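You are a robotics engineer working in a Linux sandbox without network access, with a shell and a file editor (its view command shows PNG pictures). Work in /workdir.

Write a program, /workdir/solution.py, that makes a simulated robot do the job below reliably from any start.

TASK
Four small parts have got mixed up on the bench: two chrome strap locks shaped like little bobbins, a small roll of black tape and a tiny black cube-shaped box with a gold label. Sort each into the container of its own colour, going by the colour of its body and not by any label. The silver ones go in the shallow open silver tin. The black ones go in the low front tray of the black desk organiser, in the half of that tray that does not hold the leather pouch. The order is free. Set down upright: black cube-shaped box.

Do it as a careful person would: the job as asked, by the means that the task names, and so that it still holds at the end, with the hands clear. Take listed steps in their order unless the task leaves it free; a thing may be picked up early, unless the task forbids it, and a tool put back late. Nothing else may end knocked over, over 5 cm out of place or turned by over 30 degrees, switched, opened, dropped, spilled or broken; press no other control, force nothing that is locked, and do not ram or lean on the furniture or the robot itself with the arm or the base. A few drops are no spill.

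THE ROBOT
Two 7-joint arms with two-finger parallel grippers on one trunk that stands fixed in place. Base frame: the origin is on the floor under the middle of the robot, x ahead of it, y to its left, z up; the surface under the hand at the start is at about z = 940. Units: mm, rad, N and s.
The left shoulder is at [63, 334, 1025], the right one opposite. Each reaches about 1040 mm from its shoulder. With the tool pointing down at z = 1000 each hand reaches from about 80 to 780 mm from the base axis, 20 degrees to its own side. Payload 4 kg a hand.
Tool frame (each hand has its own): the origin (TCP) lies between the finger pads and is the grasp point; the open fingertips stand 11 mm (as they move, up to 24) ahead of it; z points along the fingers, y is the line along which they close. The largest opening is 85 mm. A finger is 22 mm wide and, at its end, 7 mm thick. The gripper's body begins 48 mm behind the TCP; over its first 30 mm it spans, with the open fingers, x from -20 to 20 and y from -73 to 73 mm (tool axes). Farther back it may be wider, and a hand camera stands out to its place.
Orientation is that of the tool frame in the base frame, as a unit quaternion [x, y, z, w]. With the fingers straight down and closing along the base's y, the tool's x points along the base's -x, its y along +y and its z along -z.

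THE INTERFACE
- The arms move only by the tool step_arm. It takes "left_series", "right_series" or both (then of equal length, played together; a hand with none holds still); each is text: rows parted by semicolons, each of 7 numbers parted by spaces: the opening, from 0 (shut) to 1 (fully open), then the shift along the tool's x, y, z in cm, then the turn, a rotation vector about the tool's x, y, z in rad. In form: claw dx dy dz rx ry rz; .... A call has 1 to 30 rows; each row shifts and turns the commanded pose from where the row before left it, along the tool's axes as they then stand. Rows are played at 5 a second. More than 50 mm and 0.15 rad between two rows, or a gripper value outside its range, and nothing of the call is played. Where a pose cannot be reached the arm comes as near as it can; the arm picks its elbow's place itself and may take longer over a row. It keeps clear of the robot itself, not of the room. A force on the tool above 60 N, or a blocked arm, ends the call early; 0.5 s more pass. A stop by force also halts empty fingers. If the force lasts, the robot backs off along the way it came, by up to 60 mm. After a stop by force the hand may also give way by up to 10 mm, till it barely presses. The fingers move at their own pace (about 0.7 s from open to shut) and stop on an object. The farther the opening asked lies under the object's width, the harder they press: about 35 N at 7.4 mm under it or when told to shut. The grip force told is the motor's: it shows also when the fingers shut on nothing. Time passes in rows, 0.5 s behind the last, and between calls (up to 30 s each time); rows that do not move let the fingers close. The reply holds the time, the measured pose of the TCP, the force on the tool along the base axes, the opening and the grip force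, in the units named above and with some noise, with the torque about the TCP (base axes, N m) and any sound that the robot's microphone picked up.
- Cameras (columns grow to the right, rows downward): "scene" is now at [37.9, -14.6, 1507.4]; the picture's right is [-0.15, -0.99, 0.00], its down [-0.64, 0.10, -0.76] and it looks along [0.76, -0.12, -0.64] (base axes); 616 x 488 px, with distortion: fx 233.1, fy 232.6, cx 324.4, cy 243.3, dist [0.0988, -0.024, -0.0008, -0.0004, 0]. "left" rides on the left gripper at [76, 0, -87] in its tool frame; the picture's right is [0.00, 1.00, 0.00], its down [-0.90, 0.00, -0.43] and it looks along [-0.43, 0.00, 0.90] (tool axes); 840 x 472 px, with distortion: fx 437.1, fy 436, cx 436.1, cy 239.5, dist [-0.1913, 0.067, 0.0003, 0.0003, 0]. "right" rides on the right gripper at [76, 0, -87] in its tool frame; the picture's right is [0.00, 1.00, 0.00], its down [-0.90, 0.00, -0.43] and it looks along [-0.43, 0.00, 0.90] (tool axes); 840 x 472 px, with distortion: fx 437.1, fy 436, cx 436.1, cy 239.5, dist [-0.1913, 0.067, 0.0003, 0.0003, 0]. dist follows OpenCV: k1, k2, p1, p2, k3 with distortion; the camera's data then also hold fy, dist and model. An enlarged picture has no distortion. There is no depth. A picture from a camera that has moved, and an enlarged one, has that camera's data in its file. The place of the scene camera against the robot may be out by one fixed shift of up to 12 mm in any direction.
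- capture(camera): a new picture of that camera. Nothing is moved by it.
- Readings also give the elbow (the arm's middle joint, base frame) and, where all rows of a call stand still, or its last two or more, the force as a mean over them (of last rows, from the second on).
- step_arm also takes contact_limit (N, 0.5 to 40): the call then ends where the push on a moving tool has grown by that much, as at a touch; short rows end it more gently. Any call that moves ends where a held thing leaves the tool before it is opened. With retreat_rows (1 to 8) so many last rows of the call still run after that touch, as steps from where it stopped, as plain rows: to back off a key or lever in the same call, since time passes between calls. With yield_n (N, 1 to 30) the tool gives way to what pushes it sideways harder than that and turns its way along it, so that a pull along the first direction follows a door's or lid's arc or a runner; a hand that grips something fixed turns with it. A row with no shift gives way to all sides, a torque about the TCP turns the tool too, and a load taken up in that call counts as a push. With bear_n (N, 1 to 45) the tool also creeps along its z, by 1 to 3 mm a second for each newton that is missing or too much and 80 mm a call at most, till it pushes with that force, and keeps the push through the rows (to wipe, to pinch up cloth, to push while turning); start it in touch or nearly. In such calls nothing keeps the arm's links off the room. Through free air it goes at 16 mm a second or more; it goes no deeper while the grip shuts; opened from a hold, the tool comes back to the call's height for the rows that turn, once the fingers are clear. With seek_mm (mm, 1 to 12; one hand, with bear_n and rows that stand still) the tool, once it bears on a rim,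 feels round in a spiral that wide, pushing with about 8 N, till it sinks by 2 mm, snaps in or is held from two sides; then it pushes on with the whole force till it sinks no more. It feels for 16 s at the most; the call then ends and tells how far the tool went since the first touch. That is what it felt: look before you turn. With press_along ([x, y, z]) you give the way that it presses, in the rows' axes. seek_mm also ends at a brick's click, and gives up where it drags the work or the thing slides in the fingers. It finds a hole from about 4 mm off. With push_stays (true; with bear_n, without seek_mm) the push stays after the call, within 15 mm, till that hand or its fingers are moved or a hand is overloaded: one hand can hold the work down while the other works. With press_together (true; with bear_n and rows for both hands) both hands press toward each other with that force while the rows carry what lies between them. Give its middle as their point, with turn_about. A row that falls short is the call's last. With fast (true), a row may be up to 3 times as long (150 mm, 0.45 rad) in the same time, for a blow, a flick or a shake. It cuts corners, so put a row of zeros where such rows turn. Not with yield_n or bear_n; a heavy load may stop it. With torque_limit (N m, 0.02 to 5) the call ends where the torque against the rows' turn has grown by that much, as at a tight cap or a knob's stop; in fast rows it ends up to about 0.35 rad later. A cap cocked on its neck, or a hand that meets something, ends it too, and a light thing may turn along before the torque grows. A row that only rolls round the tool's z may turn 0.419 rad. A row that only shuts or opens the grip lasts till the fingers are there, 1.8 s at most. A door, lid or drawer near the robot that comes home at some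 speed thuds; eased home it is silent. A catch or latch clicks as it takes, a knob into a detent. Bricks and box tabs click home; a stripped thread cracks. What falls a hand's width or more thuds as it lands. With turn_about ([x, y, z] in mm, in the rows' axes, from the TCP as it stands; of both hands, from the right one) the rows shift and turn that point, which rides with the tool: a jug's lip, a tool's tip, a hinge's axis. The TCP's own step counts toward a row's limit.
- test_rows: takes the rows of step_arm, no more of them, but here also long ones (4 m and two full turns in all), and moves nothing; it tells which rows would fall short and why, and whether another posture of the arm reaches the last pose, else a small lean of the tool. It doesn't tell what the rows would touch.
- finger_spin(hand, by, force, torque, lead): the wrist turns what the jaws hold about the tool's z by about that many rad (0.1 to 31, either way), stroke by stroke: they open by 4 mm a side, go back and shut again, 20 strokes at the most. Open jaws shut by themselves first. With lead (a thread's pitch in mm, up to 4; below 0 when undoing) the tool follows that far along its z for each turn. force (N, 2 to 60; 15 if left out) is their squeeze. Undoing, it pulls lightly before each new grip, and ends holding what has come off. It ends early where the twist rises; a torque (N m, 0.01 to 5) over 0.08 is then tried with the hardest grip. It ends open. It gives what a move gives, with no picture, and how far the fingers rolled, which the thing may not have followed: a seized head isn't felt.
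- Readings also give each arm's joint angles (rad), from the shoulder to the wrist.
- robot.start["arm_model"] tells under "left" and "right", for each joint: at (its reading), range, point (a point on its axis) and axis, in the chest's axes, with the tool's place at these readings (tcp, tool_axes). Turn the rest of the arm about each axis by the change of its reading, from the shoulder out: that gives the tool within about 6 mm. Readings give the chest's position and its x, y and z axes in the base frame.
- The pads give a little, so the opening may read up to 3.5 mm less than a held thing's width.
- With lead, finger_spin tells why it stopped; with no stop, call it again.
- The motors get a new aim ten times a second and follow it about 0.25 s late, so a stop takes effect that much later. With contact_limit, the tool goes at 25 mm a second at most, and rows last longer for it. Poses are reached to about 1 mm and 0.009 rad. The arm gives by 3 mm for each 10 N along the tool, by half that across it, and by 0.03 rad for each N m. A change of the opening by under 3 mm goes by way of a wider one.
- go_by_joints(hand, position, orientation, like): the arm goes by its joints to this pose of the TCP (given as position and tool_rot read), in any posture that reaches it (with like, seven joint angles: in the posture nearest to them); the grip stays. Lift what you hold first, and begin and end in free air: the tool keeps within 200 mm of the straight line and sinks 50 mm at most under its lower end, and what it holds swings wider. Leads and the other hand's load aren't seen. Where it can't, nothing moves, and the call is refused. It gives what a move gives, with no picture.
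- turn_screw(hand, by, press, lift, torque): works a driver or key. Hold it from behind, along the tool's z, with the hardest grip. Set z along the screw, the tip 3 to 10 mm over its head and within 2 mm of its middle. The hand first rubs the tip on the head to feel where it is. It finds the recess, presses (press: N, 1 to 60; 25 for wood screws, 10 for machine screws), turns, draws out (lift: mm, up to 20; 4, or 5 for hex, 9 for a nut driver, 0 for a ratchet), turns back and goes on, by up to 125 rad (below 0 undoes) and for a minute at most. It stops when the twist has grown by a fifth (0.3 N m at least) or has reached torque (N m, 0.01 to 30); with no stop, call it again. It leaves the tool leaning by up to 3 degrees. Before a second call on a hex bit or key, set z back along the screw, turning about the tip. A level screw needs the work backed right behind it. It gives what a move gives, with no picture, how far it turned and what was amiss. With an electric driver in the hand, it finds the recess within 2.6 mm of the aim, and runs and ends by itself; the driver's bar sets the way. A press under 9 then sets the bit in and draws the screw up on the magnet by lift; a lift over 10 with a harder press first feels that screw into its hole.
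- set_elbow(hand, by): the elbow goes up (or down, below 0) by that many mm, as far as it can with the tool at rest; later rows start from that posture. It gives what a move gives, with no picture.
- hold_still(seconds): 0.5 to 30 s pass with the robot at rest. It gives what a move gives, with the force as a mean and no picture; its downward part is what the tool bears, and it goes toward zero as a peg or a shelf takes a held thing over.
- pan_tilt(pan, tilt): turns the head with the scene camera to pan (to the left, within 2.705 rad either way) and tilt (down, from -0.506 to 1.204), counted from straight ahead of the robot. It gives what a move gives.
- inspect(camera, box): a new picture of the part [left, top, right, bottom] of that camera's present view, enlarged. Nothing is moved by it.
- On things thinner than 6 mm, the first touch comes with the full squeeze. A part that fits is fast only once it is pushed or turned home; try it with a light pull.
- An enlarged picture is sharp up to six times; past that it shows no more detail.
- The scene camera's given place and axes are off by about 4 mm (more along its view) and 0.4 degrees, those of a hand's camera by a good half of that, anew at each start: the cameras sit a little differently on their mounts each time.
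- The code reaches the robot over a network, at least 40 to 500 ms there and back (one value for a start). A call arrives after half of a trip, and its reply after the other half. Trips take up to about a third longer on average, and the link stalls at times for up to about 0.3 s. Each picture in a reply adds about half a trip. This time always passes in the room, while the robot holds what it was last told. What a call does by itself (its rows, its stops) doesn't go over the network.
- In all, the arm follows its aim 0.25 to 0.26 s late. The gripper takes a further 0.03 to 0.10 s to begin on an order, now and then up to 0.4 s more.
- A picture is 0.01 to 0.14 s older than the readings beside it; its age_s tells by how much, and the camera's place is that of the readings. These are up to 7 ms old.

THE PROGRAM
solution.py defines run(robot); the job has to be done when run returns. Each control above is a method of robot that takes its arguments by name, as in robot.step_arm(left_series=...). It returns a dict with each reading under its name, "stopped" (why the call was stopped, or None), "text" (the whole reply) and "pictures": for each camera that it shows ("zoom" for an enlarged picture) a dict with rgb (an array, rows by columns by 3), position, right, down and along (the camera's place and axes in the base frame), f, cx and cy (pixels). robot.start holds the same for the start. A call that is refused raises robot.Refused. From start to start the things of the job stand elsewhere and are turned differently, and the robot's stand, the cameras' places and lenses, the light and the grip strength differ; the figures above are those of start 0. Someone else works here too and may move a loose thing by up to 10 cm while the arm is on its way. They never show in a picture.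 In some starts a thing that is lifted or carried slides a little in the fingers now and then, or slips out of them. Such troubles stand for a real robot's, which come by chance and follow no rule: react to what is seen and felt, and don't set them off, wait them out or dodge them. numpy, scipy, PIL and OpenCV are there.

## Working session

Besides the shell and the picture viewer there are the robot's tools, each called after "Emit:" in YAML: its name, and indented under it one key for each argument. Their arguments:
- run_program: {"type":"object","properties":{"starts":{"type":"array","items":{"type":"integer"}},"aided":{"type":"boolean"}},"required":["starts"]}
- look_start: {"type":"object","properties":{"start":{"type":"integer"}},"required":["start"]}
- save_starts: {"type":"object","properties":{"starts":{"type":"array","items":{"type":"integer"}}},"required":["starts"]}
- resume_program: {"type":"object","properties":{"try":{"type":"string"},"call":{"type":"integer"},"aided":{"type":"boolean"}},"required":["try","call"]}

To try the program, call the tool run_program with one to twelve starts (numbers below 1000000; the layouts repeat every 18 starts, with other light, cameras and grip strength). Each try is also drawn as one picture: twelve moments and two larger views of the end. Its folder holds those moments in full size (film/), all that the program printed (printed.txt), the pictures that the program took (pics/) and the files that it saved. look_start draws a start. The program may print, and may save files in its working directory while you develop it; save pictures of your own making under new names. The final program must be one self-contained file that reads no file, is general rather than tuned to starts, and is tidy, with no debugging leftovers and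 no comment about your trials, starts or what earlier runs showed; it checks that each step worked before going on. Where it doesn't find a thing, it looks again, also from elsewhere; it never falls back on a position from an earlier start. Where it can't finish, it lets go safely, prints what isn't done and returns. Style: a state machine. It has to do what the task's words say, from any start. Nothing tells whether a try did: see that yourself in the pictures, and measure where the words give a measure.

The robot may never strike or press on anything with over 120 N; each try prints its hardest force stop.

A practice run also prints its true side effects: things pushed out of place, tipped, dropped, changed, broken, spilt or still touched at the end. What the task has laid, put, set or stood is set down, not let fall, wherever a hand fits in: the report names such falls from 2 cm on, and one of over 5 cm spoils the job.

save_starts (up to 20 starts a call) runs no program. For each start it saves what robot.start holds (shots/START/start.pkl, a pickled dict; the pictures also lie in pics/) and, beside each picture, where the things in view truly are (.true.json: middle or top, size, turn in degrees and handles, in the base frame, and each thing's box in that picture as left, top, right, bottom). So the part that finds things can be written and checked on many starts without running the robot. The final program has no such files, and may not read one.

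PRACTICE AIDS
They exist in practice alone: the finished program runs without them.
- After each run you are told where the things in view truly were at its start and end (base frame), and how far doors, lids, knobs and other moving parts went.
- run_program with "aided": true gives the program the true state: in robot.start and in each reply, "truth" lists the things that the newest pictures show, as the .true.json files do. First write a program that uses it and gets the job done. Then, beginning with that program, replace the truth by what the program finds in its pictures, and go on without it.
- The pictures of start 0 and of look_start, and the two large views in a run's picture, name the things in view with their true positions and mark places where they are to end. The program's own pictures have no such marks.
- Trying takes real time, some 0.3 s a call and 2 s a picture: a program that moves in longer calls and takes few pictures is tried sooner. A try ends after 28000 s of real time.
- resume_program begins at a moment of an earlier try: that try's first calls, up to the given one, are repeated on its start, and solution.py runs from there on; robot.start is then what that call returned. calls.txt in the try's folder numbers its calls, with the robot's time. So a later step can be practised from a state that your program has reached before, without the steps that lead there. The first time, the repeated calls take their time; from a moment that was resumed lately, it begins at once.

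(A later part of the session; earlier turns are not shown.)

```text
truly, at the start (base frame, mm): chrome strap lock middle [287.0, -179.0, 952.0], turned 143.0 degrees; pick tin middle [355.0, -91.0, 950.0], turned 28.0 degrees; chrome strap lock middle [301.0, -363.0, 952.0], turned -50.0 degrees; roll of black tape middle [215.0, -171.0, 949.0], turned 2.0 degrees; organiser front tray top [716.0, 260.0, 944.0], turned 0.0 degrees; black shim box middle [420.0, -220.0, 959.0], turned 0.0 degrees; guitar tone knob middle [469.0, 118.0, 1004.0], turned to 300.0 degrees (shut 0.0, open 300.0); tremolo arm middle [456.0, 172.0, 1040.0], turned to 0.1 degrees (shut 0.0, open -100.0); first string fine tuner middle [381.0, 131.0, 1011.0], turned to -0.0 degrees (shut -900.0, open 900.0); guitar volume knob middle [435.0, 164.0, 1009.0], turned to 0.0 degrees (shut 0.0, open 300.0); second string fine tuner middle [370.0, 132.0, 1010.0], turned to -0.0 degrees (shut -900.0, open 900.0); third string fine tuner middle [360.0, 134.0, 1010.0], turned to -0.0 degrees (shut -900.0, open 900.0); fourth string fine tuner middle [349.0, 135.0, 1010.0], turned to -0.0 degrees (shut -900.0, open 900.0); pickup switch middle [463.0, 192.0, 1014.0], turned to 30.0 degrees (shut -30.0, open 30.0); fifth string fine tuner middle [339.0, 136.0, 1010.0], turned to -0.0 degrees (shut -900.0, open 900.0); sixth string fine tuner middle [328.0, 137.0, 1010.0], turned to -0.0 degrees (shut -900.0, open 900.0)
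truly, at the end (base frame, mm): chrome strap lock middle [369.0, -83.0, 956.0], turned 158.0 degrees; pick tin middle [355.0, -91.0, 950.0], turned 28.0 degrees; chrome strap lock middle [336.0, -95.0, 956.0], turned 22.0 degrees; roll of black tape middle [716.0, 297.0, 957.0], turned 2.0 degrees; organiser front tray top [716.0, 260.0, 944.0], turned 0.0 degrees; black shim box middle [715.0, 239.0, 967.0], turned 0.0 degrees; tremolo arm middle [456.0, 172.0, 1040.0], turned to 0.1 degrees (shut 0.0, open -100.0); high e string middle [403.0, 491.0, 1055.0], slid to -0.0 (shut 0.0, open 3.0); high b string middle [394.0, 492.0, 1055.0], slid to -0.0 (shut 0.0, open 3.0); pickup switch middle [463.0, 192.0, 1014.0], turned to 30.0 degrees (shut -30.0, open 30.0); third string middle [386.0, 493.0, 1055.0], slid to -0.0 (shut 0.0, open 3.0); electric guitar middle [377.0, 546.0, 1024.0], turned -4.0 degrees; fourth string middle [377.0, 493.0, 1055.0], slid to -0.0 (shut 0.0, open 3.0); fifth string middle [368.0, 494.0, 1055.0], slid to -0.0 (shut 0.0, open 3.0); low e string middle [360.0, 494.0, 1055.0], slid to -0.0 (shut 0.0, open 3.0); low b string middle [351.0, 495.0, 1055.0], slid to -0.0 (shut 0.0, open 3.0)
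truly, parts that move: guitar tone knob turns from 0 (shut) to 300 (open) degrees: 300 at the start, 300 to 300 on the way, 300 at the end; tremolo arm turns from 0 (shut) to -100 (open) degrees: 0.1 at the start, 0.1 to 0.1 on the way, 0.1 at the end; first string fine tuner turns from -900 (shut) to 900 (open) degrees: -0 at the start, -0 to -0 on the way, -0 at the end; guitar volume knob turns from 0 (shut) to 300 (open) degrees: 0 at the start, 0 to 0 on the way, 0 at the end; second string fine tuner turns from -900 (shut) to 900 (open) degrees: -0 at the start, -0 to -0 on the way, -0 at the end; third string fine tuner turns from -900 (shut) to 900 (open) degrees: -0 at the start, -0 to -0 on the way, -0 at the end; fourth string fine tuner turns from -900 (shut) to 900 (open) degrees: -0 at the start, -0 to -0 on the way, -0 at the end; pickup switch turns from -30 (shut) to 30 (open) degrees: 30 at the start, 30 to 30 on the way, 30 at the end
The strap lock is not where it was seen.
All four parts are in their containers.

start 136: the program ran to its end; ended at 224 s after 128 calls; force stops 0; side effects: none; picture: runs/028_start136/film.png
truly, at the start (base frame, mm): chrome strap lock middle [556.0, -17.0, 952.0], turned -10.0 degrees; pick tin middle [706.0, 11.0, 950.0], turned 54.0 degrees; chrome strap lock middle [234.0, -140.0, 952.0], turned 171.0 degrees; roll of black tape middle [316.0, -222.0, 949.0], turned 147.0 degrees; organiser front tray top [766.0, 310.0, 944.0], turned 0.0 degrees; black shim box middle [470.0, -170.0, 959.0], turned 0.0 degrees; seventh string fine tuner middle [368.0, 188.0, 1011.0], turned to -0.0 degrees (shut -900.0, open 900.0); sixth string fine tuner middle [378.0, 187.0, 1010.0], turned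 to -0.0 degrees (shut -900.0, open 900.0); fifth string fine tuner middle [389.0, 186.0, 1010.0], turned to -0.0 degrees (shut -900.0, open 900.0); fourth string fine tuner middle [399.0, 185.0, 1010.0], turned to -0.0 degrees (shut -900.0, open 900.0); third string fine tuner middle [410.0, 184.0, 1010.0], turned to -0.0 degrees (shut -900.0, open 900.0); second string fine tuner middle [420.0, 182.0, 1010.0], turned to -0.0 degrees (shut -900.0, open 900.0); first string fine tuner middle [431.0, 181.0, 1011.0], turned to -0.0 degrees (shut -900.0, open 900.0); floating bridge middle [401.0, 207.0, 1002.0], turned to 0.0 degrees (shut 0.0, open 11.0); strap button middle [393.0, 108.0, 966.0], turned to -0.0 degrees (shut 0.0, open 360.0); ribbed cream cloth middle [399.0, 78.0, 949.0], its own corners [[340.0, 120.0, 956.0], [478.0, 86.0, 947.0], [456.0, 24.0, 945.0], [320.0, 75.0, 946.0]], 92% lying open
truly, at the end (base frame, mm): chrome strap lock middle [694.0, -10.0, 956.0], turned 69.0 degrees; pick tin middle [706.0, 8.0, 950.0], turned 54.0 degrees; chrome strap lock middle [716.0, 18.0, 956.0], turned 173.0 degrees; roll of black tape middle [768.0, 350.0, 957.0], turned 147.0 degrees; organiser front tray top [766.0, 310.0, 944.0], turned 0.0 degrees; black shim box middle [769.0, 292.0, 967.0], turned 1.0 degrees; tremolo arm middle [506.0, 222.0, 1040.0], turned to 0.1 degrees (shut 0.0, open -100.0); electric guitar middle [427.0, 596.0, 1024.0], turned -4.0 degrees; guitar volume knob middle [485.0, 214.0, 1009.0], turned to 0.0 degrees (shut 0.0, open 300.0); floating bridge middle [401.0, 207.0, 1002.0], turned to 0.0 degrees (shut 0.0, open 11.0); high e string middle [453.0, 541.0, 1055.0], slid to -0.0 (shut 0.0, open 3.0); guitar tone knob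 middle [519.0, 168.0, 1004.0], turned to 300.0 degrees (shut 0.0, open 300.0); high b string middle [444.0, 542.0, 1055.0], slid to -0.0 (shut 0.0, open 3.0); third string middle [436.0, 543.0, 1055.0], slid to -0.0 (shut 0.0, open 3.0); fourth string middle [427.0, 543.0, 1055.0], slid to -0.0 (shut 0.0, open 3.0); fifth string middle [418.0, 544.0, 1055.0], slid to -0.0 (shut 0.0, open 3.0)
truly, parts that move: seventh string fine tuner turns from -900 (shut) to 900 (open) degrees: -0 at the start, -0 to -0 on the way, -0 at the end; sixth string fine tuner turns from -900 (shut) to 900 (open) degrees: -0 at the start, -0 to -0 on the way, -0 at the end; fifth string fine tuner turns from -900 (shut) to 900 (open) degrees: -0 at the start, -0 to -0 on the way, -0 at the end; fourth string fine tuner turns from -900 (shut) to 900 (open) degrees: -0 at the start, -0 to -0 on the way, -0 at the end; third string fine tuner turns from -900 (shut) to 900 (open) degrees: -0 at the start, -0 to -0 on the way, -0 at the end; second string fine tuner turns from -900 (shut) to 900 (open) degrees: -0 at the start, -0 to -0 on the way, -0 at the end; first string fine tuner turns from -900 (shut) to 900 (open) degrees: -0 at the start, -0 to -0 on the way, -0 at the end; floating bridge turns from 0 (shut) to 11 (open) degrees: 0 at the start, 0 to 0 on the way, 0 at the end
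The strap lock is not where it was seen.
The strap lock is not where it was seen.
Setback in GRASP: the fingers met something
Setback in GRASP: the fingers met something
All four parts are in their containers.

start 137: the program ran to its end; ended at 140 s after 80 calls; force stops 0; side effects: none; picture: runs/028_start137/film.png
truly, at the start (base frame, mm): chrome strap lock middle [577.0, -47.0, 952.0], turned 122.0 degrees; pick tin middle [658.0, -55.0, 950.0], turned 63.0 degrees; chrome strap lock middle [271.0, -205.0, 952.0], turned 16.0 degrees; roll of black tape middle [260.0, -92.0, 949.0], turned -12.0 degrees; organiser front tray top [766.0, 260.0, 944.0], turned 0.0 degrees; black shim box middle [470.0, -220.0, 959.0], turned 0.0 degrees; seventh string fine tuner middle [368.0, 138.0, 1011.0], turned to -0.0 degrees (shut -900.0, open 900.0); sixth string fine tuner middle [378.0, 137.0, 1010.0], turned to -0.0 degrees (shut -900.0, open 900.0); fifth string fine tuner middle [389.0, 136.0, 1010.0], turned to -0.0 degrees (shut -900.0, open 900.0); fourth string fine tuner middle [399.0, 135.0, 1010.0], turned to -0.0 degrees (shut -900.0, open 900.0); third string fine tuner middle [410.0, 134.0, 1010.0], turned to -0.0 degrees (shut -900.0, open 900.0); second string fine tuner middle [420.0, 132.0, 1010.0], turned to -0.0 degrees (shut -900.0, open 900.0); first string fine tuner middle [431.0, 131.0, 1011.0], turned to -0.0 degrees (shut -900.0, open 900.0); floating bridge middle [401.0, 157.0, 1002.0], turned to 0.0 degrees (shut 0.0, open 11.0); strap button middle [393.0, 58.0, 966.0], turned to -0.0 degrees (shut 0.0, open 360.0); black shim box lid middle [470.0, -220.0, 981.0], turned 0.0 degrees
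truly, at the end (base frame, mm): chrome strap lock middle [648.0, -70.0, 956.0], turned 122.0 degrees; pick tin middle [658.0, -55.0, 950.0], turned 63.0 degrees; chrome strap lock middle [664.0, -40.0, 956.0], turned 30.0 degrees; roll of black tape middle [765.0, 298.0, 957.0], turned -44.0 degrees; organiser front tray top [766.0, 260.0, 944.0], turned 0.0 degrees; black shim box middle [767.0, 242.0, 967.0], turned -1.0 degrees; high e string middle [453.0, 491.0, 1055.0], slid to -0.0 (shut 0.0, open 3.0); high b string middle [444.0, 492.0, 1055.0], slid to -0.0 (shut 0.0, open 3.0); electric guitar middle [427.0, 546.0, 1024.0], turned -4.0 degrees; third string middle [436.0, 493.0, 1055.0], slid to -0.0 (shut 0.0, open 3.0); fourth string middle [427.0, 493.0, 1055.0], slid to -0.0 (shut 0.0, open 3.0); tremolo arm middle [506.0, 172.0, 1040.0], turned to 0.1 degrees (shut 0.0, open -100.0); fifth string middle [418.0, 494.0, 1055.0], slid to -0.0 (shut 0.0, open 3.0); low e string middle [410.0, 494.0, 1055.0], slid to -0.0 (shut 0.0, open 3.0); low b string middle [401.0, 495.0, 1055.0], slid to -0.0 (shut 0.0, open 3.0); guitar volume knob middle [485.0, 164.0, 1009.0], turned to 0.0 degrees (shut 0.0, open 300.0)
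truly, parts that move: seventh string fine tuner turns from -900 (shut) to 900 (open) degrees: -0 at the start, -0 to -0 on the way, -0 at the end; sixth string fine tuner turns from -900 (shut) to 900 (open) degrees: -0 at the start, -0 to -0 on the way, -0 at the end; fifth string fine tuner turns from -900 (shut) to 900 (open) degrees: -0 at the start, -0 to -0 on the way, -0 at the end; fourth string fine tuner turns from -900 (shut) to 900 (open) degrees: -0 at the start, -0 to -0 on the way, -0 at the end; third string fine tuner turns from -900 (shut) to 900 (open) degrees: -0 at the start, -0 to -0 on the way, -0 at the end; second string fine tuner turns from -900 (shut) to 900 (open) degrees: -0 at the start, -0 to -0 on the way, -0 at the end; first string fine tuner turns from -900 (shut) to 900 (open) degrees: -0 at the start, -0 to -0 on the way, -0 at the end; floating bridge turns from 0 (shut) to 11 (open) degrees: 0 at the start, 0 to 0 on the way, 0 at the end
All four parts are in their containers.

start 138: the program ran to its end; ended at 145 s after 80 calls; force stops 0; side effects: none; picture: runs/028_start138/film.png
truly, at the start (base frame, mm): chrome strap lock middle [302.0, -96.0, 952.0], turned 20.0 degrees; pick tin middle [699.0, -64.0, 950.0], turned 11.0 degrees; chrome strap lock middle [366.0, -86.0, 952.0], turned 25.0 degrees; roll of black tape middle [300.0, -181.0, 949.0], turned -89.0 degrees; black shim box middle [520.0, -220.0, 959.0], turned 0.0 degrees; seventh string fine tuner middle [418.0, 138.0, 1011.0], turned to -0.0 degrees (shut -900.0, open 900.0); sixth string fine tuner middle [428.0, 137.0, 1010.0], turned to -0.0 degrees (shut -900.0, open 900.0); fifth string fine tuner middle [439.0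, 136.0, 1010.0], turned to -0.0 degrees (shut -900.0, open 900.0); fourth string fine tuner middle [449.0, 135.0, 1010.0], turned to -0.0 degrees (shut -900.0, open 900.0); third string fine tuner middle [460.0, 134.0, 1010.0], turned to -0.0 degrees (shut -900.0, open 900.0); floating bridge middle [451.0, 157.0, 1002.0], turned to 0.0 degrees (shut 0.0, open 11.0); second string fine tuner middle [470.0, 132.0, 1010.0], turned to -0.0 degrees (shut -900.0, open 900.0); first string fine tuner middle [481.0, 131.0, 1011.0], turned to -0.0 degrees (shut -900.0, open 900.0); strap button middle [443.0, 58.0, 966.0], turned to -0.0 degrees (shut 0.0, open 360.0); pale green cloth middle [342.0, 41.0, 949.0], its own corners [[354.0, 79.0, 945.0], [390.0, 48.0, 965.0], [334.0, -10.0, 943.0], [290.0, 36.0, 946.0]], 98% lying open; guitar volume knob middle [535.0, 164.0, 1009.0], turned to 0.0 degrees (shut 0.0, open 300.0)
truly, at the end (base frame, mm): chrome strap lock middle [682.0, -68.0, 956.0], turned 35.0 degrees; pick tin middle [699.0, -64.0, 950.0], turned 11.0 degrees; chrome strap lock middle [718.0, -59.0, 956.0], turned 25.0 degrees; roll of black tape middle [815.0, 301.0, 957.0], turned -89.0 degrees; organiser front tray top [816.0, 260.0, 944.0], turned 0.0 degrees; black shim box middle [816.0, 243.0, 967.0], turned 0.0 degrees; electric guitar middle [477.0, 546.0, 1024.0], turned -4.0 degrees; high b string middle [494.0, 492.0, 1055.0], slid to -0.0 (shut 0.0, open 3.0); third string middle [486.0, 493.0, 1055.0], slid to -0.0 (shut 0.0, open 3.0); high e string middle [503.0, 491.0, 1055.0], slid to -0.0 (shut 0.0, open 3.0); fourth string middle [477.0, 493.0, 1055.0], slid to -0.0 (shut 0.0, open 3.0); fifth string middle [468.0, 494.0, 1055.0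], slid to -0.0 (shut 0.0, open 3.0); low e string middle [460.0, 494.0, 1055.0], slid to -0.0 (shut 0.0, open 3.0); low b string middle [451.0, 495.0, 1055.0], slid to -0.0 (shut 0.0, open 3.0); tremolo arm middle [556.0, 172.0, 1040.0], turned to 0.1 degrees (shut 0.0, open -100.0); guitar volume knob middle [535.0, 164.0, 1009.0], turned to 0.0 degrees (shut 0.0, open 300.0)
truly, parts that move: seventh string fine tuner turns from -900 (shut) to 900 (open) degrees: -0 at the start, -0 to -0 on the way, -0 at the end; sixth string fine tuner turns from -900 (shut) to 900 (open) degrees: -0 at the start, -0 to -0 on the way, -0 at the end; fifth string fine tuner turns from -900 (shut) to 900 (open) degrees: -0 at the start, -0 to -0 on the way, -0 at the end; fourth string fine tuner turns from -900 (shut) to 900 (open) degrees: -0 at the start, -0 to -0 on the way, -0 at the end; third string fine tuner turns from -900 (shut) to 900 (open) degrees: -0 at the start, -0 to -0 on the way, -0 at the end; floating bridge turns from 0 (shut) to 11 (open) degrees: 0 at the start, 0 to 0 on the way, 0 at the end; second string fine tuner turns from -900 (shut) to 900 (open) degrees: -0 at the start, -0 to -0 on the way, -0 at the end; first string fine tuner turns from -900 (shut) to 900 (open) degrees: -0 at the start, -0 to -0 on the way, -0 at the end
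All four parts are in their containers.

start 139: the program ran to its end; ended at 229 s after 102 calls; force stops 0; side effects: none; picture: runs/028_start139/film.png
truly, at the start (base frame, mm): chrome strap lock middle [508.0, 34.0, 952.0], turned 116.0 degrees; pick tin middle [692.0, -1.0, 950.0], turned -42.0 degrees; chrome strap lock middle [430.0, -177.0, 952.0], turned -104.0 degrees; roll of black tape middle [318.0, -187.0, 949.0], turned -64.0 degrees; organiser front tray top [766.0, 310.0, 944.0], turned 0.0 degrees; black shim box middle [470.0, -170.0, 959.0], turned 0.0 degrees; seventh string fine tuner middle [368.0, 188.0, 1011.0], turned to -0.0 degrees (shut -900.0, open 900.0); sixth string fine tuner middle [378.0, 187.0, 1010.0], turned to -0.0 degrees (shut -900.0, open 900.0); fifth string fine tuner middle [389.0, 186.0, 1010.0], turned to -0.0 degrees (shut -900.0, open 900.0); fourth string fine tuner middle [399.0, 185.0, 1010.0], turned to -0.0 degrees (shut -900.0, open 900.0); third string fine tuner middle [410.0, 184.0, 1010.0], turned to -0.0 degrees (shut -900.0, open 900.0); second string fine tuner middle [420.0, 182.0, 1010.0], turned to -0.0 degrees (shut -900.0, open 900.0); first string fine tuner middle [431.0, 181.0, 1011.0], turned to -0.0 degrees (shut -900.0, open 900.0); floating bridge middle [401.0, 207.0, 1002.0], turned to 0.0 degrees (shut 0.0, open 11.0); strap button middle [393.0, 108.0, 966.0], turned to -0.0 degrees (shut 0.0, open 360.0); black shim box lid middle [470.0, -170.0, 981.0], turned 0.0 degrees
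truly, at the end (base frame, mm): chrome strap lock middle [705.0, -11.0, 956.0], turned 78.0 degrees; pick tin middle [692.0, -1.0, 950.0], turned -42.0 degrees; chrome strap lock middle [679.0, 13.0, 956.0], turned -119.0 degrees; roll of black tape middle [768.0, 347.0, 957.0], turned -64.0 degrees; organiser front tray top [766.0, 310.0, 944.0], turned 0.0 degrees; black shim box middle [765.0, 289.0, 967.0], turned 0.0 degrees; tremolo arm middle [506.0, 222.0, 1040.0], turned to 0.1 degrees (shut 0.0, open -100.0); pickup switch middle [513.0, 242.0, 1014.0], turned to 30.0 degrees (shut -30.0, open 30.0); electric guitar middle [427.0, 596.0, 1024.0], turned -4.0 degrees; guitar volume knob middle [485.0, 214.0, 1009.0], turned to 0.0 degrees (shut 0.0, open 300.0); floating bridge middle [401.0, 207.0, 1002.0], turned to 0.0 degrees (shut 0.0, open 11.0); high e string middle [453.0, 541.0, 1055.0], slid to -0.0 (shut 0.0, open 3.0); high b string middle [444.0, 542.0, 1055.0], slid to -0.0 (shut 0.0, open 3.0); guitar tone knob middle [519.0, 168.0, 1004.0], turned to 300.0 degrees (shut 0.0, open 300.0); third string middle [436.0, 543.0, 1055.0], slid to -0.0 (shut 0.0, open 3.0); sixth string fine tuner middle [378.0, 187.0, 1010.0], turned to -0.0 degrees (shut -900.0, open 900.0)
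truly, parts that move: seventh string fine tuner turns from -900 (shut) to 900 (open) degrees: -0 at the start, -0 to -0 on the way, -0 at the end; sixth string fine tuner turns from -900 (shut) to 900 (open) degrees: -0 at the start, -0 to -0 on the way, -0 at the end; fifth string fine tuner turns from -900 (shut) to 900 (open) degrees: -0 at the start, -0 to -0 on the way, -0 at the end; fourth string fine tuner turns from -900 (shut) to 900 (open) degrees: -0 at the start, -0 to -0 on the way, -0 at the end; third string fine tuner turns from -900 (shut) to 900 (open) degrees: -0 at the start, -0 to -0 on the way, -0 at the end; second string fine tuner turns from -900 (shut) to 900 (open) degrees: -0 at the start, -0 to -0 on the way, -0 at the end; first string fine tuner turns from -900 (shut) to 900 (open) degrees: -0 at the start, -0 to -0 on the way, -0 at the end; floating bridge turns from 0 (shut) to 11 (open) degrees: 0 at the start, 0 to 0 on the way, 0 at the end
The strap lock is not where it was seen.
The strap lock does not show in the tin.
All four parts are in their containers.

start 140: the program ran to its end; ended at 141 s after 80 calls; force stops 0; side effects: none; picture: runs/028_start140/film.png
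truly, at the start (base frame, mm): chrome strap lock middle [403.0, -239.0, 952.0], turned -163.0 degrees; pick tin middle [663.0, -77.0, 950.0], turned 0.0 degrees; chrome strap lock middle [195.0, -139.0, 952.0], turned -59.0 degrees; roll of black tape middle [373.0, -96.0, 949.0], turned -141.0 degrees; organiser front tray top [766.0, 260.0, 944.0], turned 0.0 degrees; black shim box middle [470.0, -220.0, 959.0], turned 0.0 degrees; seventh string fine tuner middle [368.0, 138.0, 1011.0], turned to -0.0 degrees (shut -900.0, open 900.0); sixth string fine tuner middle [378.0, 137.0, 1010.0], turned to -0.0 degrees (shut -900.0, open 900.0); fifth string fine tuner middle [389.0, 136.0, 1010.0], turned to -0.0 degrees (shut -900.0, open 900.0); fourth string fine tuner middle [399.0, 135.0, 1010.0], turned to -0.0 degrees (shut -900.0, open 900.0); third string fine tuner middle [410.0, 134.0, 1010.0], turned to -0.0 degrees (shut -900.0, open 900.0); second string fine tuner middle [420.0, 132.0, 1010.0], turned to -0.0 degrees (shut -900.0, open 900.0); first string fine tuner middle [431.0, 131.0, 1011.0], turned to -0.0 degrees (shut -900.0, open 900.0); floating bridge middle [401.0, 157.0, 1002.0], turned to 0.0 degrees (shut 0.0, open 11.0); strap button middle [393.0, 58.0, 966.0], turned to -0.0 degrees (shut 0.0, open 360.0); tremolo arm middle [506.0, 172.0, 1040.0], turned to 0.1 degrees (shut 0.0, open -100.0)
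truly, at the end (base frame, mm): chrome strap lock middle [682.0, -77.0, 956.0], turned -164.0 degrees; pick tin middle [663.0, -77.0, 950.0], turned 0.0 degrees; chrome strap lock middle [645.0, -81.0, 956.0], turned -59.0 degrees; roll of black tape middle [767.0, 302.0, 957.0], turned -138.0 degrees; organiser front tray top [766.0, 260.0, 944.0], turned 0.0 degrees; black shim box middle [769.0, 244.0, 967.0], turned -1.0 degrees; high e string middle [453.0, 491.0, 1055.0], slid to -0.0 (shut 0.0, open 3.0); electric guitar middle [427.0, 546.0, 1024.0], turned -4.0 degrees; high b string middle [444.0, 492.0, 1055.0], slid to -0.0 (shut 0.0, open 3.0); third string middle [436.0, 493.0, 1055.0], slid to -0.0 (shut 0.0, open 3.0); fourth string middle [427.0, 493.0, 1055.0], slid to -0.0 (shut 0.0, open 3.0); tremolo arm middle [506.0, 172.0, 1040.0], turned to 0.1 degrees (shut 0.0, open -100.0); fifth string middle [418.0, 494.0, 1055.0], slid to -0.0 (shut 0.0, open 3.0); low e string middle [410.0, 494.0, 1055.0], slid to -0.0 (shut 0.0, open 3.0); low b string middle [401.0, 495.0, 1055.0], slid to -0.0 (shut 0.0, open 3.0); guitar volume knob middle [485.0, 164.0, 1009.0], turned to 0.0 degrees (shut 0.0, open 300.0)
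truly, parts that move: seventh string fine tuner turns from -900 (shut) to 900 (open) degrees: -0 at the start, -0 to -0 on the way, -0 at the end; sixth string fine tuner turns from -900 (shut) to 900 (open) degrees: -0 at the start, -0 to -0 on the way, -0 at the end; fifth string fine tuner turns from -900 (shut) to 900 (open) degrees: -0 at the start, -0 to -0 on the way, -0 at the end; fourth string fine tuner turns from -900 (shut) to 900 (open) degrees: -0 at the start, -0 to -0 on the way, -0 at the end; third string fine tuner turns from -900 (shut) to 900 (open) degrees: -0 at the start, -0 to -0 on the way, -0 at the end; second string fine tuner turns from -900 (shut) to 900 (open) degrees: -0 at the start, -0 to -0 on the way, -0 at the end; first string fine tuner turns from -900 (shut) to 900 (open) degrees: -0 at the start, -0 to -0 on the way, -0 at the end; floating bridge turns from 0 (shut) to 11 (open) degrees: 0 at the start, 0 to 0 on the way, 0 at the end
All four parts are in their containers.

start 141: the program ran to its end; ended at 167 s after 79 calls; force stops 0; side effects: none; picture: runs/028_start141/film.png
truly, at the start (base frame, mm): chrome strap lock middle [439.0, -156.0, 952.0], turned 11.0 degrees; pick tin middle [818.0, -269.0, 950.0], turned 103.0 degrees; chrome strap lock middle [471.0, -299.0, 952.0], turned -176.0 degrees; roll of black tape middle [355.0, -359.0, 949.0], turned 20.0 degrees; organiser front tray top [816.0, 210.0, 944.0], turned 0.0 degrees; black shim box middle [520.0, -270.0, 959.0], turned 0.0 degrees; seventh string fine tuner middle [418.0, 88.0, 1011.0], turned to -0.0 degrees (shut -900.0, open 900.0); sixth string fine tuner middle [428.0, 87.0, 1010.0], turned to -0.0 degrees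 (shut -900.0, open 900.0); fifth string fine tuner middle [439.0, 86.0, 1010.0], turned to -0.0 degrees (shut -900.0, open 900.0); black shim box lid middle [520.0, -270.0, 981.0], turned 0.0 degrees; fourth string fine tuner middle [449.0, 85.0, 1010.0], turned to -0.0 degrees (shut -900.0, open 900.0); third string fine tuner middle [460.0, 84.0, 1010.0], turned to -0.0 degrees (shut -900.0, open 900.0); second string fine tuner middle [470.0, 82.0, 1010.0], turned to -0.0 degrees (shut -900.0, open 900.0); first string fine tuner middle [481.0, 81.0, 1011.0], turned to -0.0 degrees (shut -900.0, open 900.0); floating bridge middle [451.0, 107.0, 1002.0], turned to 0.0 degrees (shut 0.0, open 11.0); red lead plug middle [580.0, -358.0, 947.0], turned 0.0 degrees
truly, at the end (base frame, mm): chrome strap lock middle [820.0, -289.0, 956.0], turned -4.0 degrees; pick tin middle [817.0, -270.0, 950.0], turned 103.0 degrees; chrome strap lock middle [813.0, -254.0, 956.0], turned 169.0 degrees; roll of black tape middle [816.0, 250.0, 957.0], turned 49.0 degrees; organiser front tray top [816.0, 210.0, 944.0], turned 0.0 degrees; black shim box middle [820.0, 193.0, 967.0], turned 0.0 degrees; third string middle [486.0, 443.0, 1055.0], slid to -0.0 (shut 0.0, open 3.0); high b string middle [494.0, 442.0, 1055.0], slid to -0.0 (shut 0.0, open 3.0); fourth string middle [477.0, 443.0, 1055.0], slid to -0.0 (shut 0.0, open 3.0); high e string middle [503.0, 441.0, 1055.0], slid to -0.0 (shut 0.0, open 3.0); fifth string middle [468.0, 444.0, 1055.0], slid to -0.0 (shut 0.0, open 3.0); low e string middle [460.0, 444.0, 1055.0], slid to -0.0 (shut 0.0, open 3.0); low b string middle [451.0, 445.0, 1055.0], slid to -0.0 (shut 0.0, open 3.0); electric guitar middle [477.0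, 496.0, 1024.0], turned -4.0 degrees; rubber work mat middle [494.0, 341.0, 941.0], turned 0.0 degrees; tremolo arm middle [556.0, 122.0, 1040.0], turned to 0.1 degrees (shut 0.0, open -100.0)
truly, parts that move: seventh string fine tuner turns from -900 (shut) to 900 (open) degrees: -0 at the start, -0 to -0 on the way, -0 at the end; sixth string fine tuner turns from -900 (shut) to 900 (open) degrees: -0 at the start, -0 to -0 on the way, -0 at the end; fifth string fine tuner turns from -900 (shut) to 900 (open) degrees: -0 at the start, -0 to -0 on the way, -0 at the end; fourth string fine tuner turns from -900 (shut) to 900 (open) degrees: -0 at the start, -0 to -0 on the way, -0 at the end; third string fine tuner turns from -900 (shut) to 900 (open) degrees: -0 at the start, -0 to -0 on the way, -0 at the end; second string fine tuner turns from -900 (shut) to 900 (open) degrees: -0 at the start, -0 to -0 on the way, -0 at the end; first string fine tuner turns from -900 (shut) to 900 (open) degrees: -0 at the start, -0 to -0 on the way, -0 at the end; floating bridge turns from 0 (shut) to 11 (open) degrees: 0 at the start, 0 to 0 on the way, 0 at the end
All four parts are in their containers.

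start 142: the program ran to its end; ended at 228 s after 99 calls; force stops 0; side effects: none; picture: runs/028_start142/film.png
truly, at the start (base frame, mm): chrome strap lock middle [346.0, -187.0, 952.0], turned 35.0 degrees; pick tin middle [828.0, -145.0, 950.0], turned -82.0 degrees; chrome strap lock middle [388.0, -321.0, 952.0], turned 41.0 degrees; roll of black tape middle [298.0, -110.0, 949.0], turned -92.0 degrees; organiser front tray top [816.0, 260.0, 944.0], turned 0.0 degrees; black shim box middle [520.0, -220.0, 959.0], turned 0.0 degrees; second string fine tuner middle [470.0, 132.0, 1010.0], turned to -0.0 degrees (shut -900.0, open 900.0); first string fine tuner middle [481.0, 131.0, 1011.0], turned to -0.0 degrees (shut -900.0, open 900.0); third string fine tuner middle [460.0, 134.0, 1010.0], turned to -0.0 degrees (shut -900.0, open 900.0); fourth string fine tuner middle [449.0, 135.0, 1010.0], turned to -0.0 degrees (shut -900.0, open 900.0); fifth string fine tuner middle [439.0, 136.0, 1010.0], turned to -0.0 degrees (shut -900.0, open 900.0); sixth string fine tuner middle [428.0, 137.0, 1010.0], turned to -0.0 degrees (shut -900.0, open 900.0); seventh string fine tuner middle [418.0, 138.0, 1011.0], turned to -0.0 degrees (shut -900.0, open 900.0); strap button middle [443.0, 58.0, 966.0], turned to -0.0 degrees (shut 0.0, open 360.0); strap button screw middle [443.0, 56.0, 965.0], turned to 0.0 degrees (shut 0.0, open 720.0); floating bridge middle [451.0, 157.0, 1002.0], turned to 0.0 degrees (shut 0.0, open 11.0)
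truly, at the end (base frame, mm): chrome strap lock middle [830.0, -165.0, 956.0], turned 35.0 degrees; pick tin middle [828.0, -146.0, 950.0], turned -82.0 degrees; chrome strap lock middle [826.0, -131.0, 956.0], turned 58.0 degrees; roll of black tape middle [817.0, 297.0, 957.0], turned -123.0 degrees; organiser front tray top [816.0, 260.0, 944.0], turned 0.0 degrees; black shim box middle [816.0, 239.0, 967.0], turned -1.0 degrees; electric guitar middle [477.0, 546.0, 1024.0], turned -4.0 degrees; high b string middle [494.0, 492.0, 1055.0], slid to -0.0 (shut 0.0, open 3.0); third string middle [486.0, 493.0, 1055.0], slid to -0.0 (shut 0.0, open 3.0); high e string middle [503.0, 491.0, 1055.0], slid to -0.0 (shut 0.0, open 3.0); fourth string middle [477.0, 493.0, 1055.0], slid to -0.0 (shut 0.0, open 3.0); fifth string middle [468.0, 494.0, 1055.0], slid to -0.0 (shut 0.0, open 3.0); low e string middle [460.0, 494.0, 1055.0], slid to -0.0 (shut 0.0, open 3.0); low b string middle [451.0, 495.0, 1055.0], slid to -0.0 (shut 0.0, open 3.0); tremolo arm middle [556.0, 172.0, 1040.0], turned to 0.1 degrees (shut 0.0, open -100.0); pickup switch middle [563.0, 192.0, 1014.0], turned to 30.0 degrees (shut -30.0, open 30.0)
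truly, parts that move: second string fine tuner turns from -900 (shut) to 900 (open) degrees: -0 at the start, -0 to -0 on the way, -0 at the end; first string fine tuner turns from -900 (shut) to 900 (open) degrees: -0 at the start, -0 to -0 on the way, -0 at the end; third string fine tuner turns from -900 (shut) to 900 (open) degrees: -0 at the start, -0 to -0 on the way, -0 at the end; fourth string fine tuner turns from -900 (shut) to 900 (open) degrees: -0 at the start, -0 to -0 on the way, -0 at the end; fifth string fine tuner turns from -900 (shut) to 900 (open) degrees: -0 at the start, -0 to -0 on the way, -0 at the end; sixth string fine tuner turns from -900 (shut) to 900 (open) degrees: -0 at the start, -0 to -0 on the way, -0 at the end; seventh string fine tuner turns from -900 (shut) to 900 (open) degrees: -0 at the start, -0 to -0 on the way, -0 at the end; strap button turns from 0 (shut) to 360 (open) degrees: -0 at the start, -0 to -0 on the way, -0 at the end
Setback in GRASP: the fingers missed the strap lock
All four parts are in their containers.

start 143: the program ran to its end; ended at 177 s after 81 calls; force stops 0; side effects: none; picture: runs/028_start143/film.png
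truly, at the start (base frame, mm): chrome strap lock middle [547.0, -207.0, 952.0], turned 13.0 degrees; pick tin middle [652.0, -50.0, 950.0], turned -26.0 degrees; chrome strap lock middle [333.0, -340.0, 952.0], turned -168.0 degrees; roll of black tape middle [343.0, -202.0, 949.0], turned -48.0 degrees; organiser front tray top [766.0, 260.0, 944.0], turned 0.0 degrees; black shim box middle [470.0, -220.0, 959.0], turned 0.0 degrees; seventh string fine tuner middle [368.0, 138.0, 1011.0], turned to -0.0 degrees (shut -900.0, open 900.0); sixth string fine tuner middle [378.0, 137.0, 1010.0], turned to -0.0 degrees (shut -900.0, open 900.0); fifth string fine tuner middle [389.0, 136.0, 1010.0], turned to -0.0 degrees (shut -900.0, open 900.0); fourth string fine tuner middle [399.0, 135.0, 1010.0], turned to -0.0 degrees (shut -900.0, open 900.0); third string fine tuner middle [410.0, 134.0, 1010.0], turned to -0.0 degrees (shut -900.0, open 900.0); second string fine tuner middle [420.0, 132.0, 1010.0], turned to -0.0 degrees (shut -900.0, open 900.0); first string fine tuner middle [431.0, 131.0, 1011.0], turned to -0.0 degrees (shut -900.0, open 900.0); floating bridge middle [401.0, 157.0, 1002.0], turned to 0.0 degrees (shut 0.0, open 11.0); strap button middle [393.0, 58.0, 966.0], turned to -0.0 degrees (shut 0.0, open 360.0); strap button screw middle [393.0, 56.0, 965.0], turned to 0.0 degrees (shut 0.0, open 720.0)
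truly, at the end (base frame, mm): chrome strap lock middle [633.0, -42.0, 956.0], turned 13.0 degrees; pick tin middle [652.0, -50.0, 950.0], turned -26.0 degrees; chrome strap lock middle [667.0, -57.0, 956.0], turned -168.0 degrees; roll of black tape middle [767.0, 300.0, 957.0], turned -48.0 degrees; organiser front tray top [766.0, 260.0, 944.0], turned 0.0 degrees; black shim box middle [770.0, 241.0, 967.0], turned -1.0 degrees; high e string middle [453.0, 491.0, 1055.0], slid to -0.0 (shut 0.0, open 3.0); high b string middle [444.0, 492.0, 1055.0], slid to -0.0 (shut 0.0, open 3.0); electric guitar middle [427.0, 546.0, 1024.0], turned -4.0 degrees; third string middle [436.0, 493.0, 1055.0], slid to -0.0 (shut 0.0, open 3.0); fourth string middle [427.0, 493.0, 1055.0], slid to -0.0 (shut 0.0, open 3.0); fifth string middle [418.0, 494.0, 1055.0], slid to -0.0 (shut 0.0, open 3.0); low e string middle [410.0, 494.0, 1055.0], slid to -0.0 (shut 0.0, open 3.0); tremolo arm middle [506.0, 172.0, 1040.0], turned to 0.1 degrees (shut 0.0, open -100.0); low b string middle [401.0, 495.0, 1055.0], slid to -0.0 (shut 0.0, open 3.0); pickup switch middle [513.0, 192.0, 1014.0], turned to 30.0 degrees (shut -30.0, open 30.0)
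truly, parts that move: seventh string fine tuner turns from -900 (shut) to 900 (open) degrees: -0 at the start, -0 to -0 on the way, -0 at the end; sixth string fine tuner turns from -900 (shut) to 900 (open) degrees: -0 at the start, -0 to -0 on the way, -0 at the end; fifth string fine tuner turns from -900 (shut) to 900 (open) degrees: -0 at the start, -0 to -0 on the way, -0 at the end; fourth string fine tuner turns from -900 (shut) to 900 (open) degrees: -0 at the start, -0 to -0 on the way, -0 at the end; third string fine tuner turns from -900 (shut) to 900 (open) degrees: -0 at the start, -0 to -0 on the way, -0 at the end; second string fine tuner turns from -900 (shut) to 900 (open) degrees: -0 at the start, -0 to -0 on the way, -0 at the end; first string fine tuner turns from -900 (shut) to 900 (open) degrees: -0 at the start, -0 to -0 on the way, -0 at the end; floating bridge turns from 0 (shut) to 11 (open) degrees: 0 at the start, 0 to 0 on the way, 0 at the end
All four parts are in their containers.
```

View /workdir/runs/028_start136/film.png

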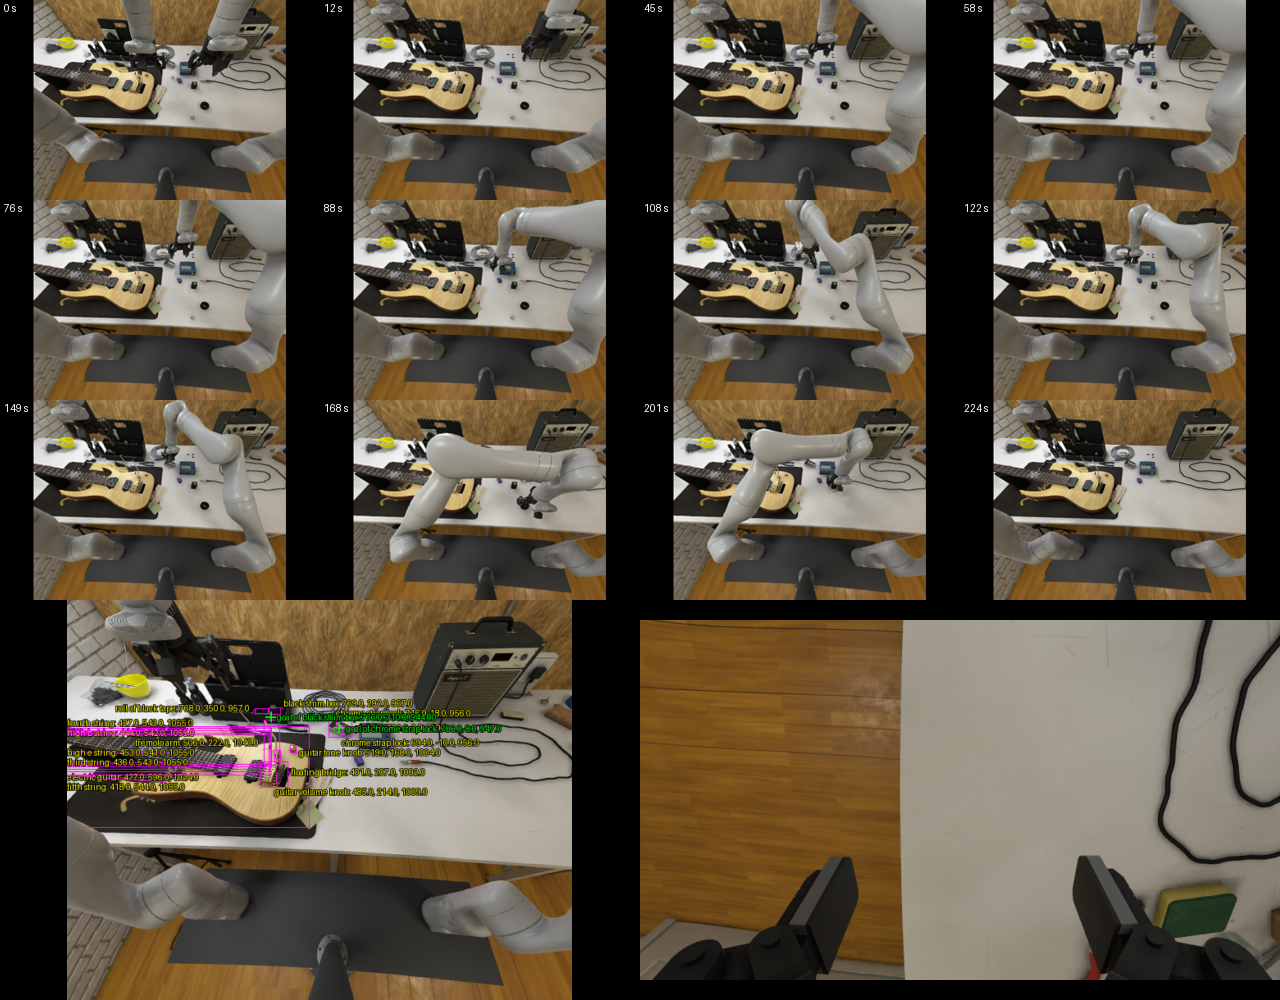

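```bash
cd /workdir; cut -c1-170 runs/028_start136/calls.txt | sed -n 1,130p; ls runs/028_start136/pics | grep -v json | head -60
```

```text
1 2.3 s go_by_joints
2 2.5 s capture
3 5.7 s step_arm
4 5.9 s capture
5 8.4 s step_arm
6 9.9 s go_by_joints
7 10.1 s capture
8 11.8 s step_arm
9 11.9 s capture
10 13.6 s step_arm
11 13.7 s capture
12 14.9 s step_arm
13 15.1 s capture
14 33.6 s step_arm
15 33.7 s capture
16 35.2 s step_arm
17 35.4 s capture
18 39.8 s step_arm
19 40.0 s capture
20 44.7 s step_arm
21 44.9 s capture
22 47.3 s step_arm
23 47.5 s capture
24 50.4 s step_arm
25 50.6 s capture
26 54.3 s step_arm
27 54.4 s capture
28 57.9 s step_arm
29 58.1 s capture
30 60.6 s step_arm
31 60.8 s capture
32 63.9 s step_arm
33 64.2 s capture
34 65.7 s step_arm
35 65.8 s capture
36 67.5 s step_arm
37 68.4 s step_arm
38 70.0 s step_arm
39 71.3 s step_arm
40 73.5 s go_by_joints
41 76.0 s step_arm
42 76.1 s capture
43 80.2 s step_arm
44 80.3 s capture
45 82.8 s step_arm
46 83.0 s capture
47 86.7 s step_arm
48 86.9 s capture
49 88.4 s step_arm
50 88.5 s capture
51 90.2 s step_arm
52 91.0 s step_arm
53 92.7 s step_arm
54 94.0 s step_arm
55 95.8 s go_by_joints
56 98.3 s step_arm
57 98.4 s capture
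58 102.4 s step_arm
59 102.5 s capture
60 105.0 s step_arm
61 105.2 s capture
62 108.1 s step_arm
63 108.3 s capture
64 109.8 s step_arm
65 110.0 s capture
66 112.2 s step_arm
67 113.5 s step_arm
68 115.2 s step_arm
69 118.3 s step_arm
70 118.5 s capture
71 120.0 s step_arm
72 120.1 s capture
73 122.0 s step_arm
74 124.4 s step_arm
75 125.5 s step_arm
76 126.6 s step_arm
77 127.8 s step_arm
78 128.0 s capture
79 133.0 s step_arm
80 133.1 s capture
81 134.7 s step_arm
82 134.8 s capture
83 137.1 s step_arm
84 138.0 s step_arm
85 139.2 s step_arm
86 140.9 s step_arm
87 145.4 s step_arm
88 145.5 s capture
89 147.0 s step_arm
90 147.3 s capture
91 149.1 s step_arm
92 151.9 s step_arm
93 153.0 s step_arm
94 154.1 s step_arm
95 155.3 s step_arm
96 155.5 s capture
97 159.1 s step_arm
98 162.4 s go_by_joints
99 166.6 s step_arm
100 166.8 s capture
101 168.3 s step_arm
102 168.4 s capture
103 170.7 s step_arm
104 171.5 s step_arm
105 172.8 s step_arm
106 174.3 s step_arm
107 180.1 s step_arm
108 185.2 s step_arm
109 188.1 s step_arm
110 189.2 s step_arm
111 190.6 s step_arm
112 191.9 s step_arm
113 192.0 s capture
114 196.9 s step_arm
115 197.1 s capture
116 198.6 s step_arm
117 198.7 s capture
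118 201.0 s step_arm
119 202.2 s step_arm
120 203.7 s step_arm
121 208.8 s step_arm
122 213.8 s step_arm
123 216.5 s step_arm
124 217.6 s step_arm
125 219.0 s step_arm
126 220.3 s step_arm
127 220.4 s capture
128 223.5 s step_arm
000_left.png
000_right.png
000_scene.png
002_left.png
005_left.png
008_right.png
011_right.png
013_right.png
015_right.png
018_right.png
020_right.png
023_right.png
025_right.png
028_right.png
031_right.png
033_right.png
036_right.png
038_right.png
041_right.png
043_right.png
052_right.png
054_right.png
057_right.png
059_right.png
062_right.png
070_right.png
073_right.png
075_right.png
078_right.png
080_right.png
086_right.png
088_right.png
095_right.png
098_right.png
100_right.png
107_right.png
109_right.png
116_right.png
121_left.png
124_left.png
137_left.png
139_left.png
141_left.png
153_left.png
```

```bash
cd /workdir; python3 - <<'E'
from PIL import Image, ImageDraw
import sys
names='013 018 020 023 025 028 031 033 036 038 041 043'.split()
W,H=560,315
im=Image.new('RGB',(W*3,H*4))
for i,n in enumerate(names):
    p=Image.open(f'runs/028_start136/pics/{n}_right.png').resize((W,H))
    ImageDraw.Draw(p).text((5,5),n,fill='red')
    im.paste(p,(i%3*W,i//3*H))
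im.save('/tmp/m.png')
E
```

```text
(no output)
```

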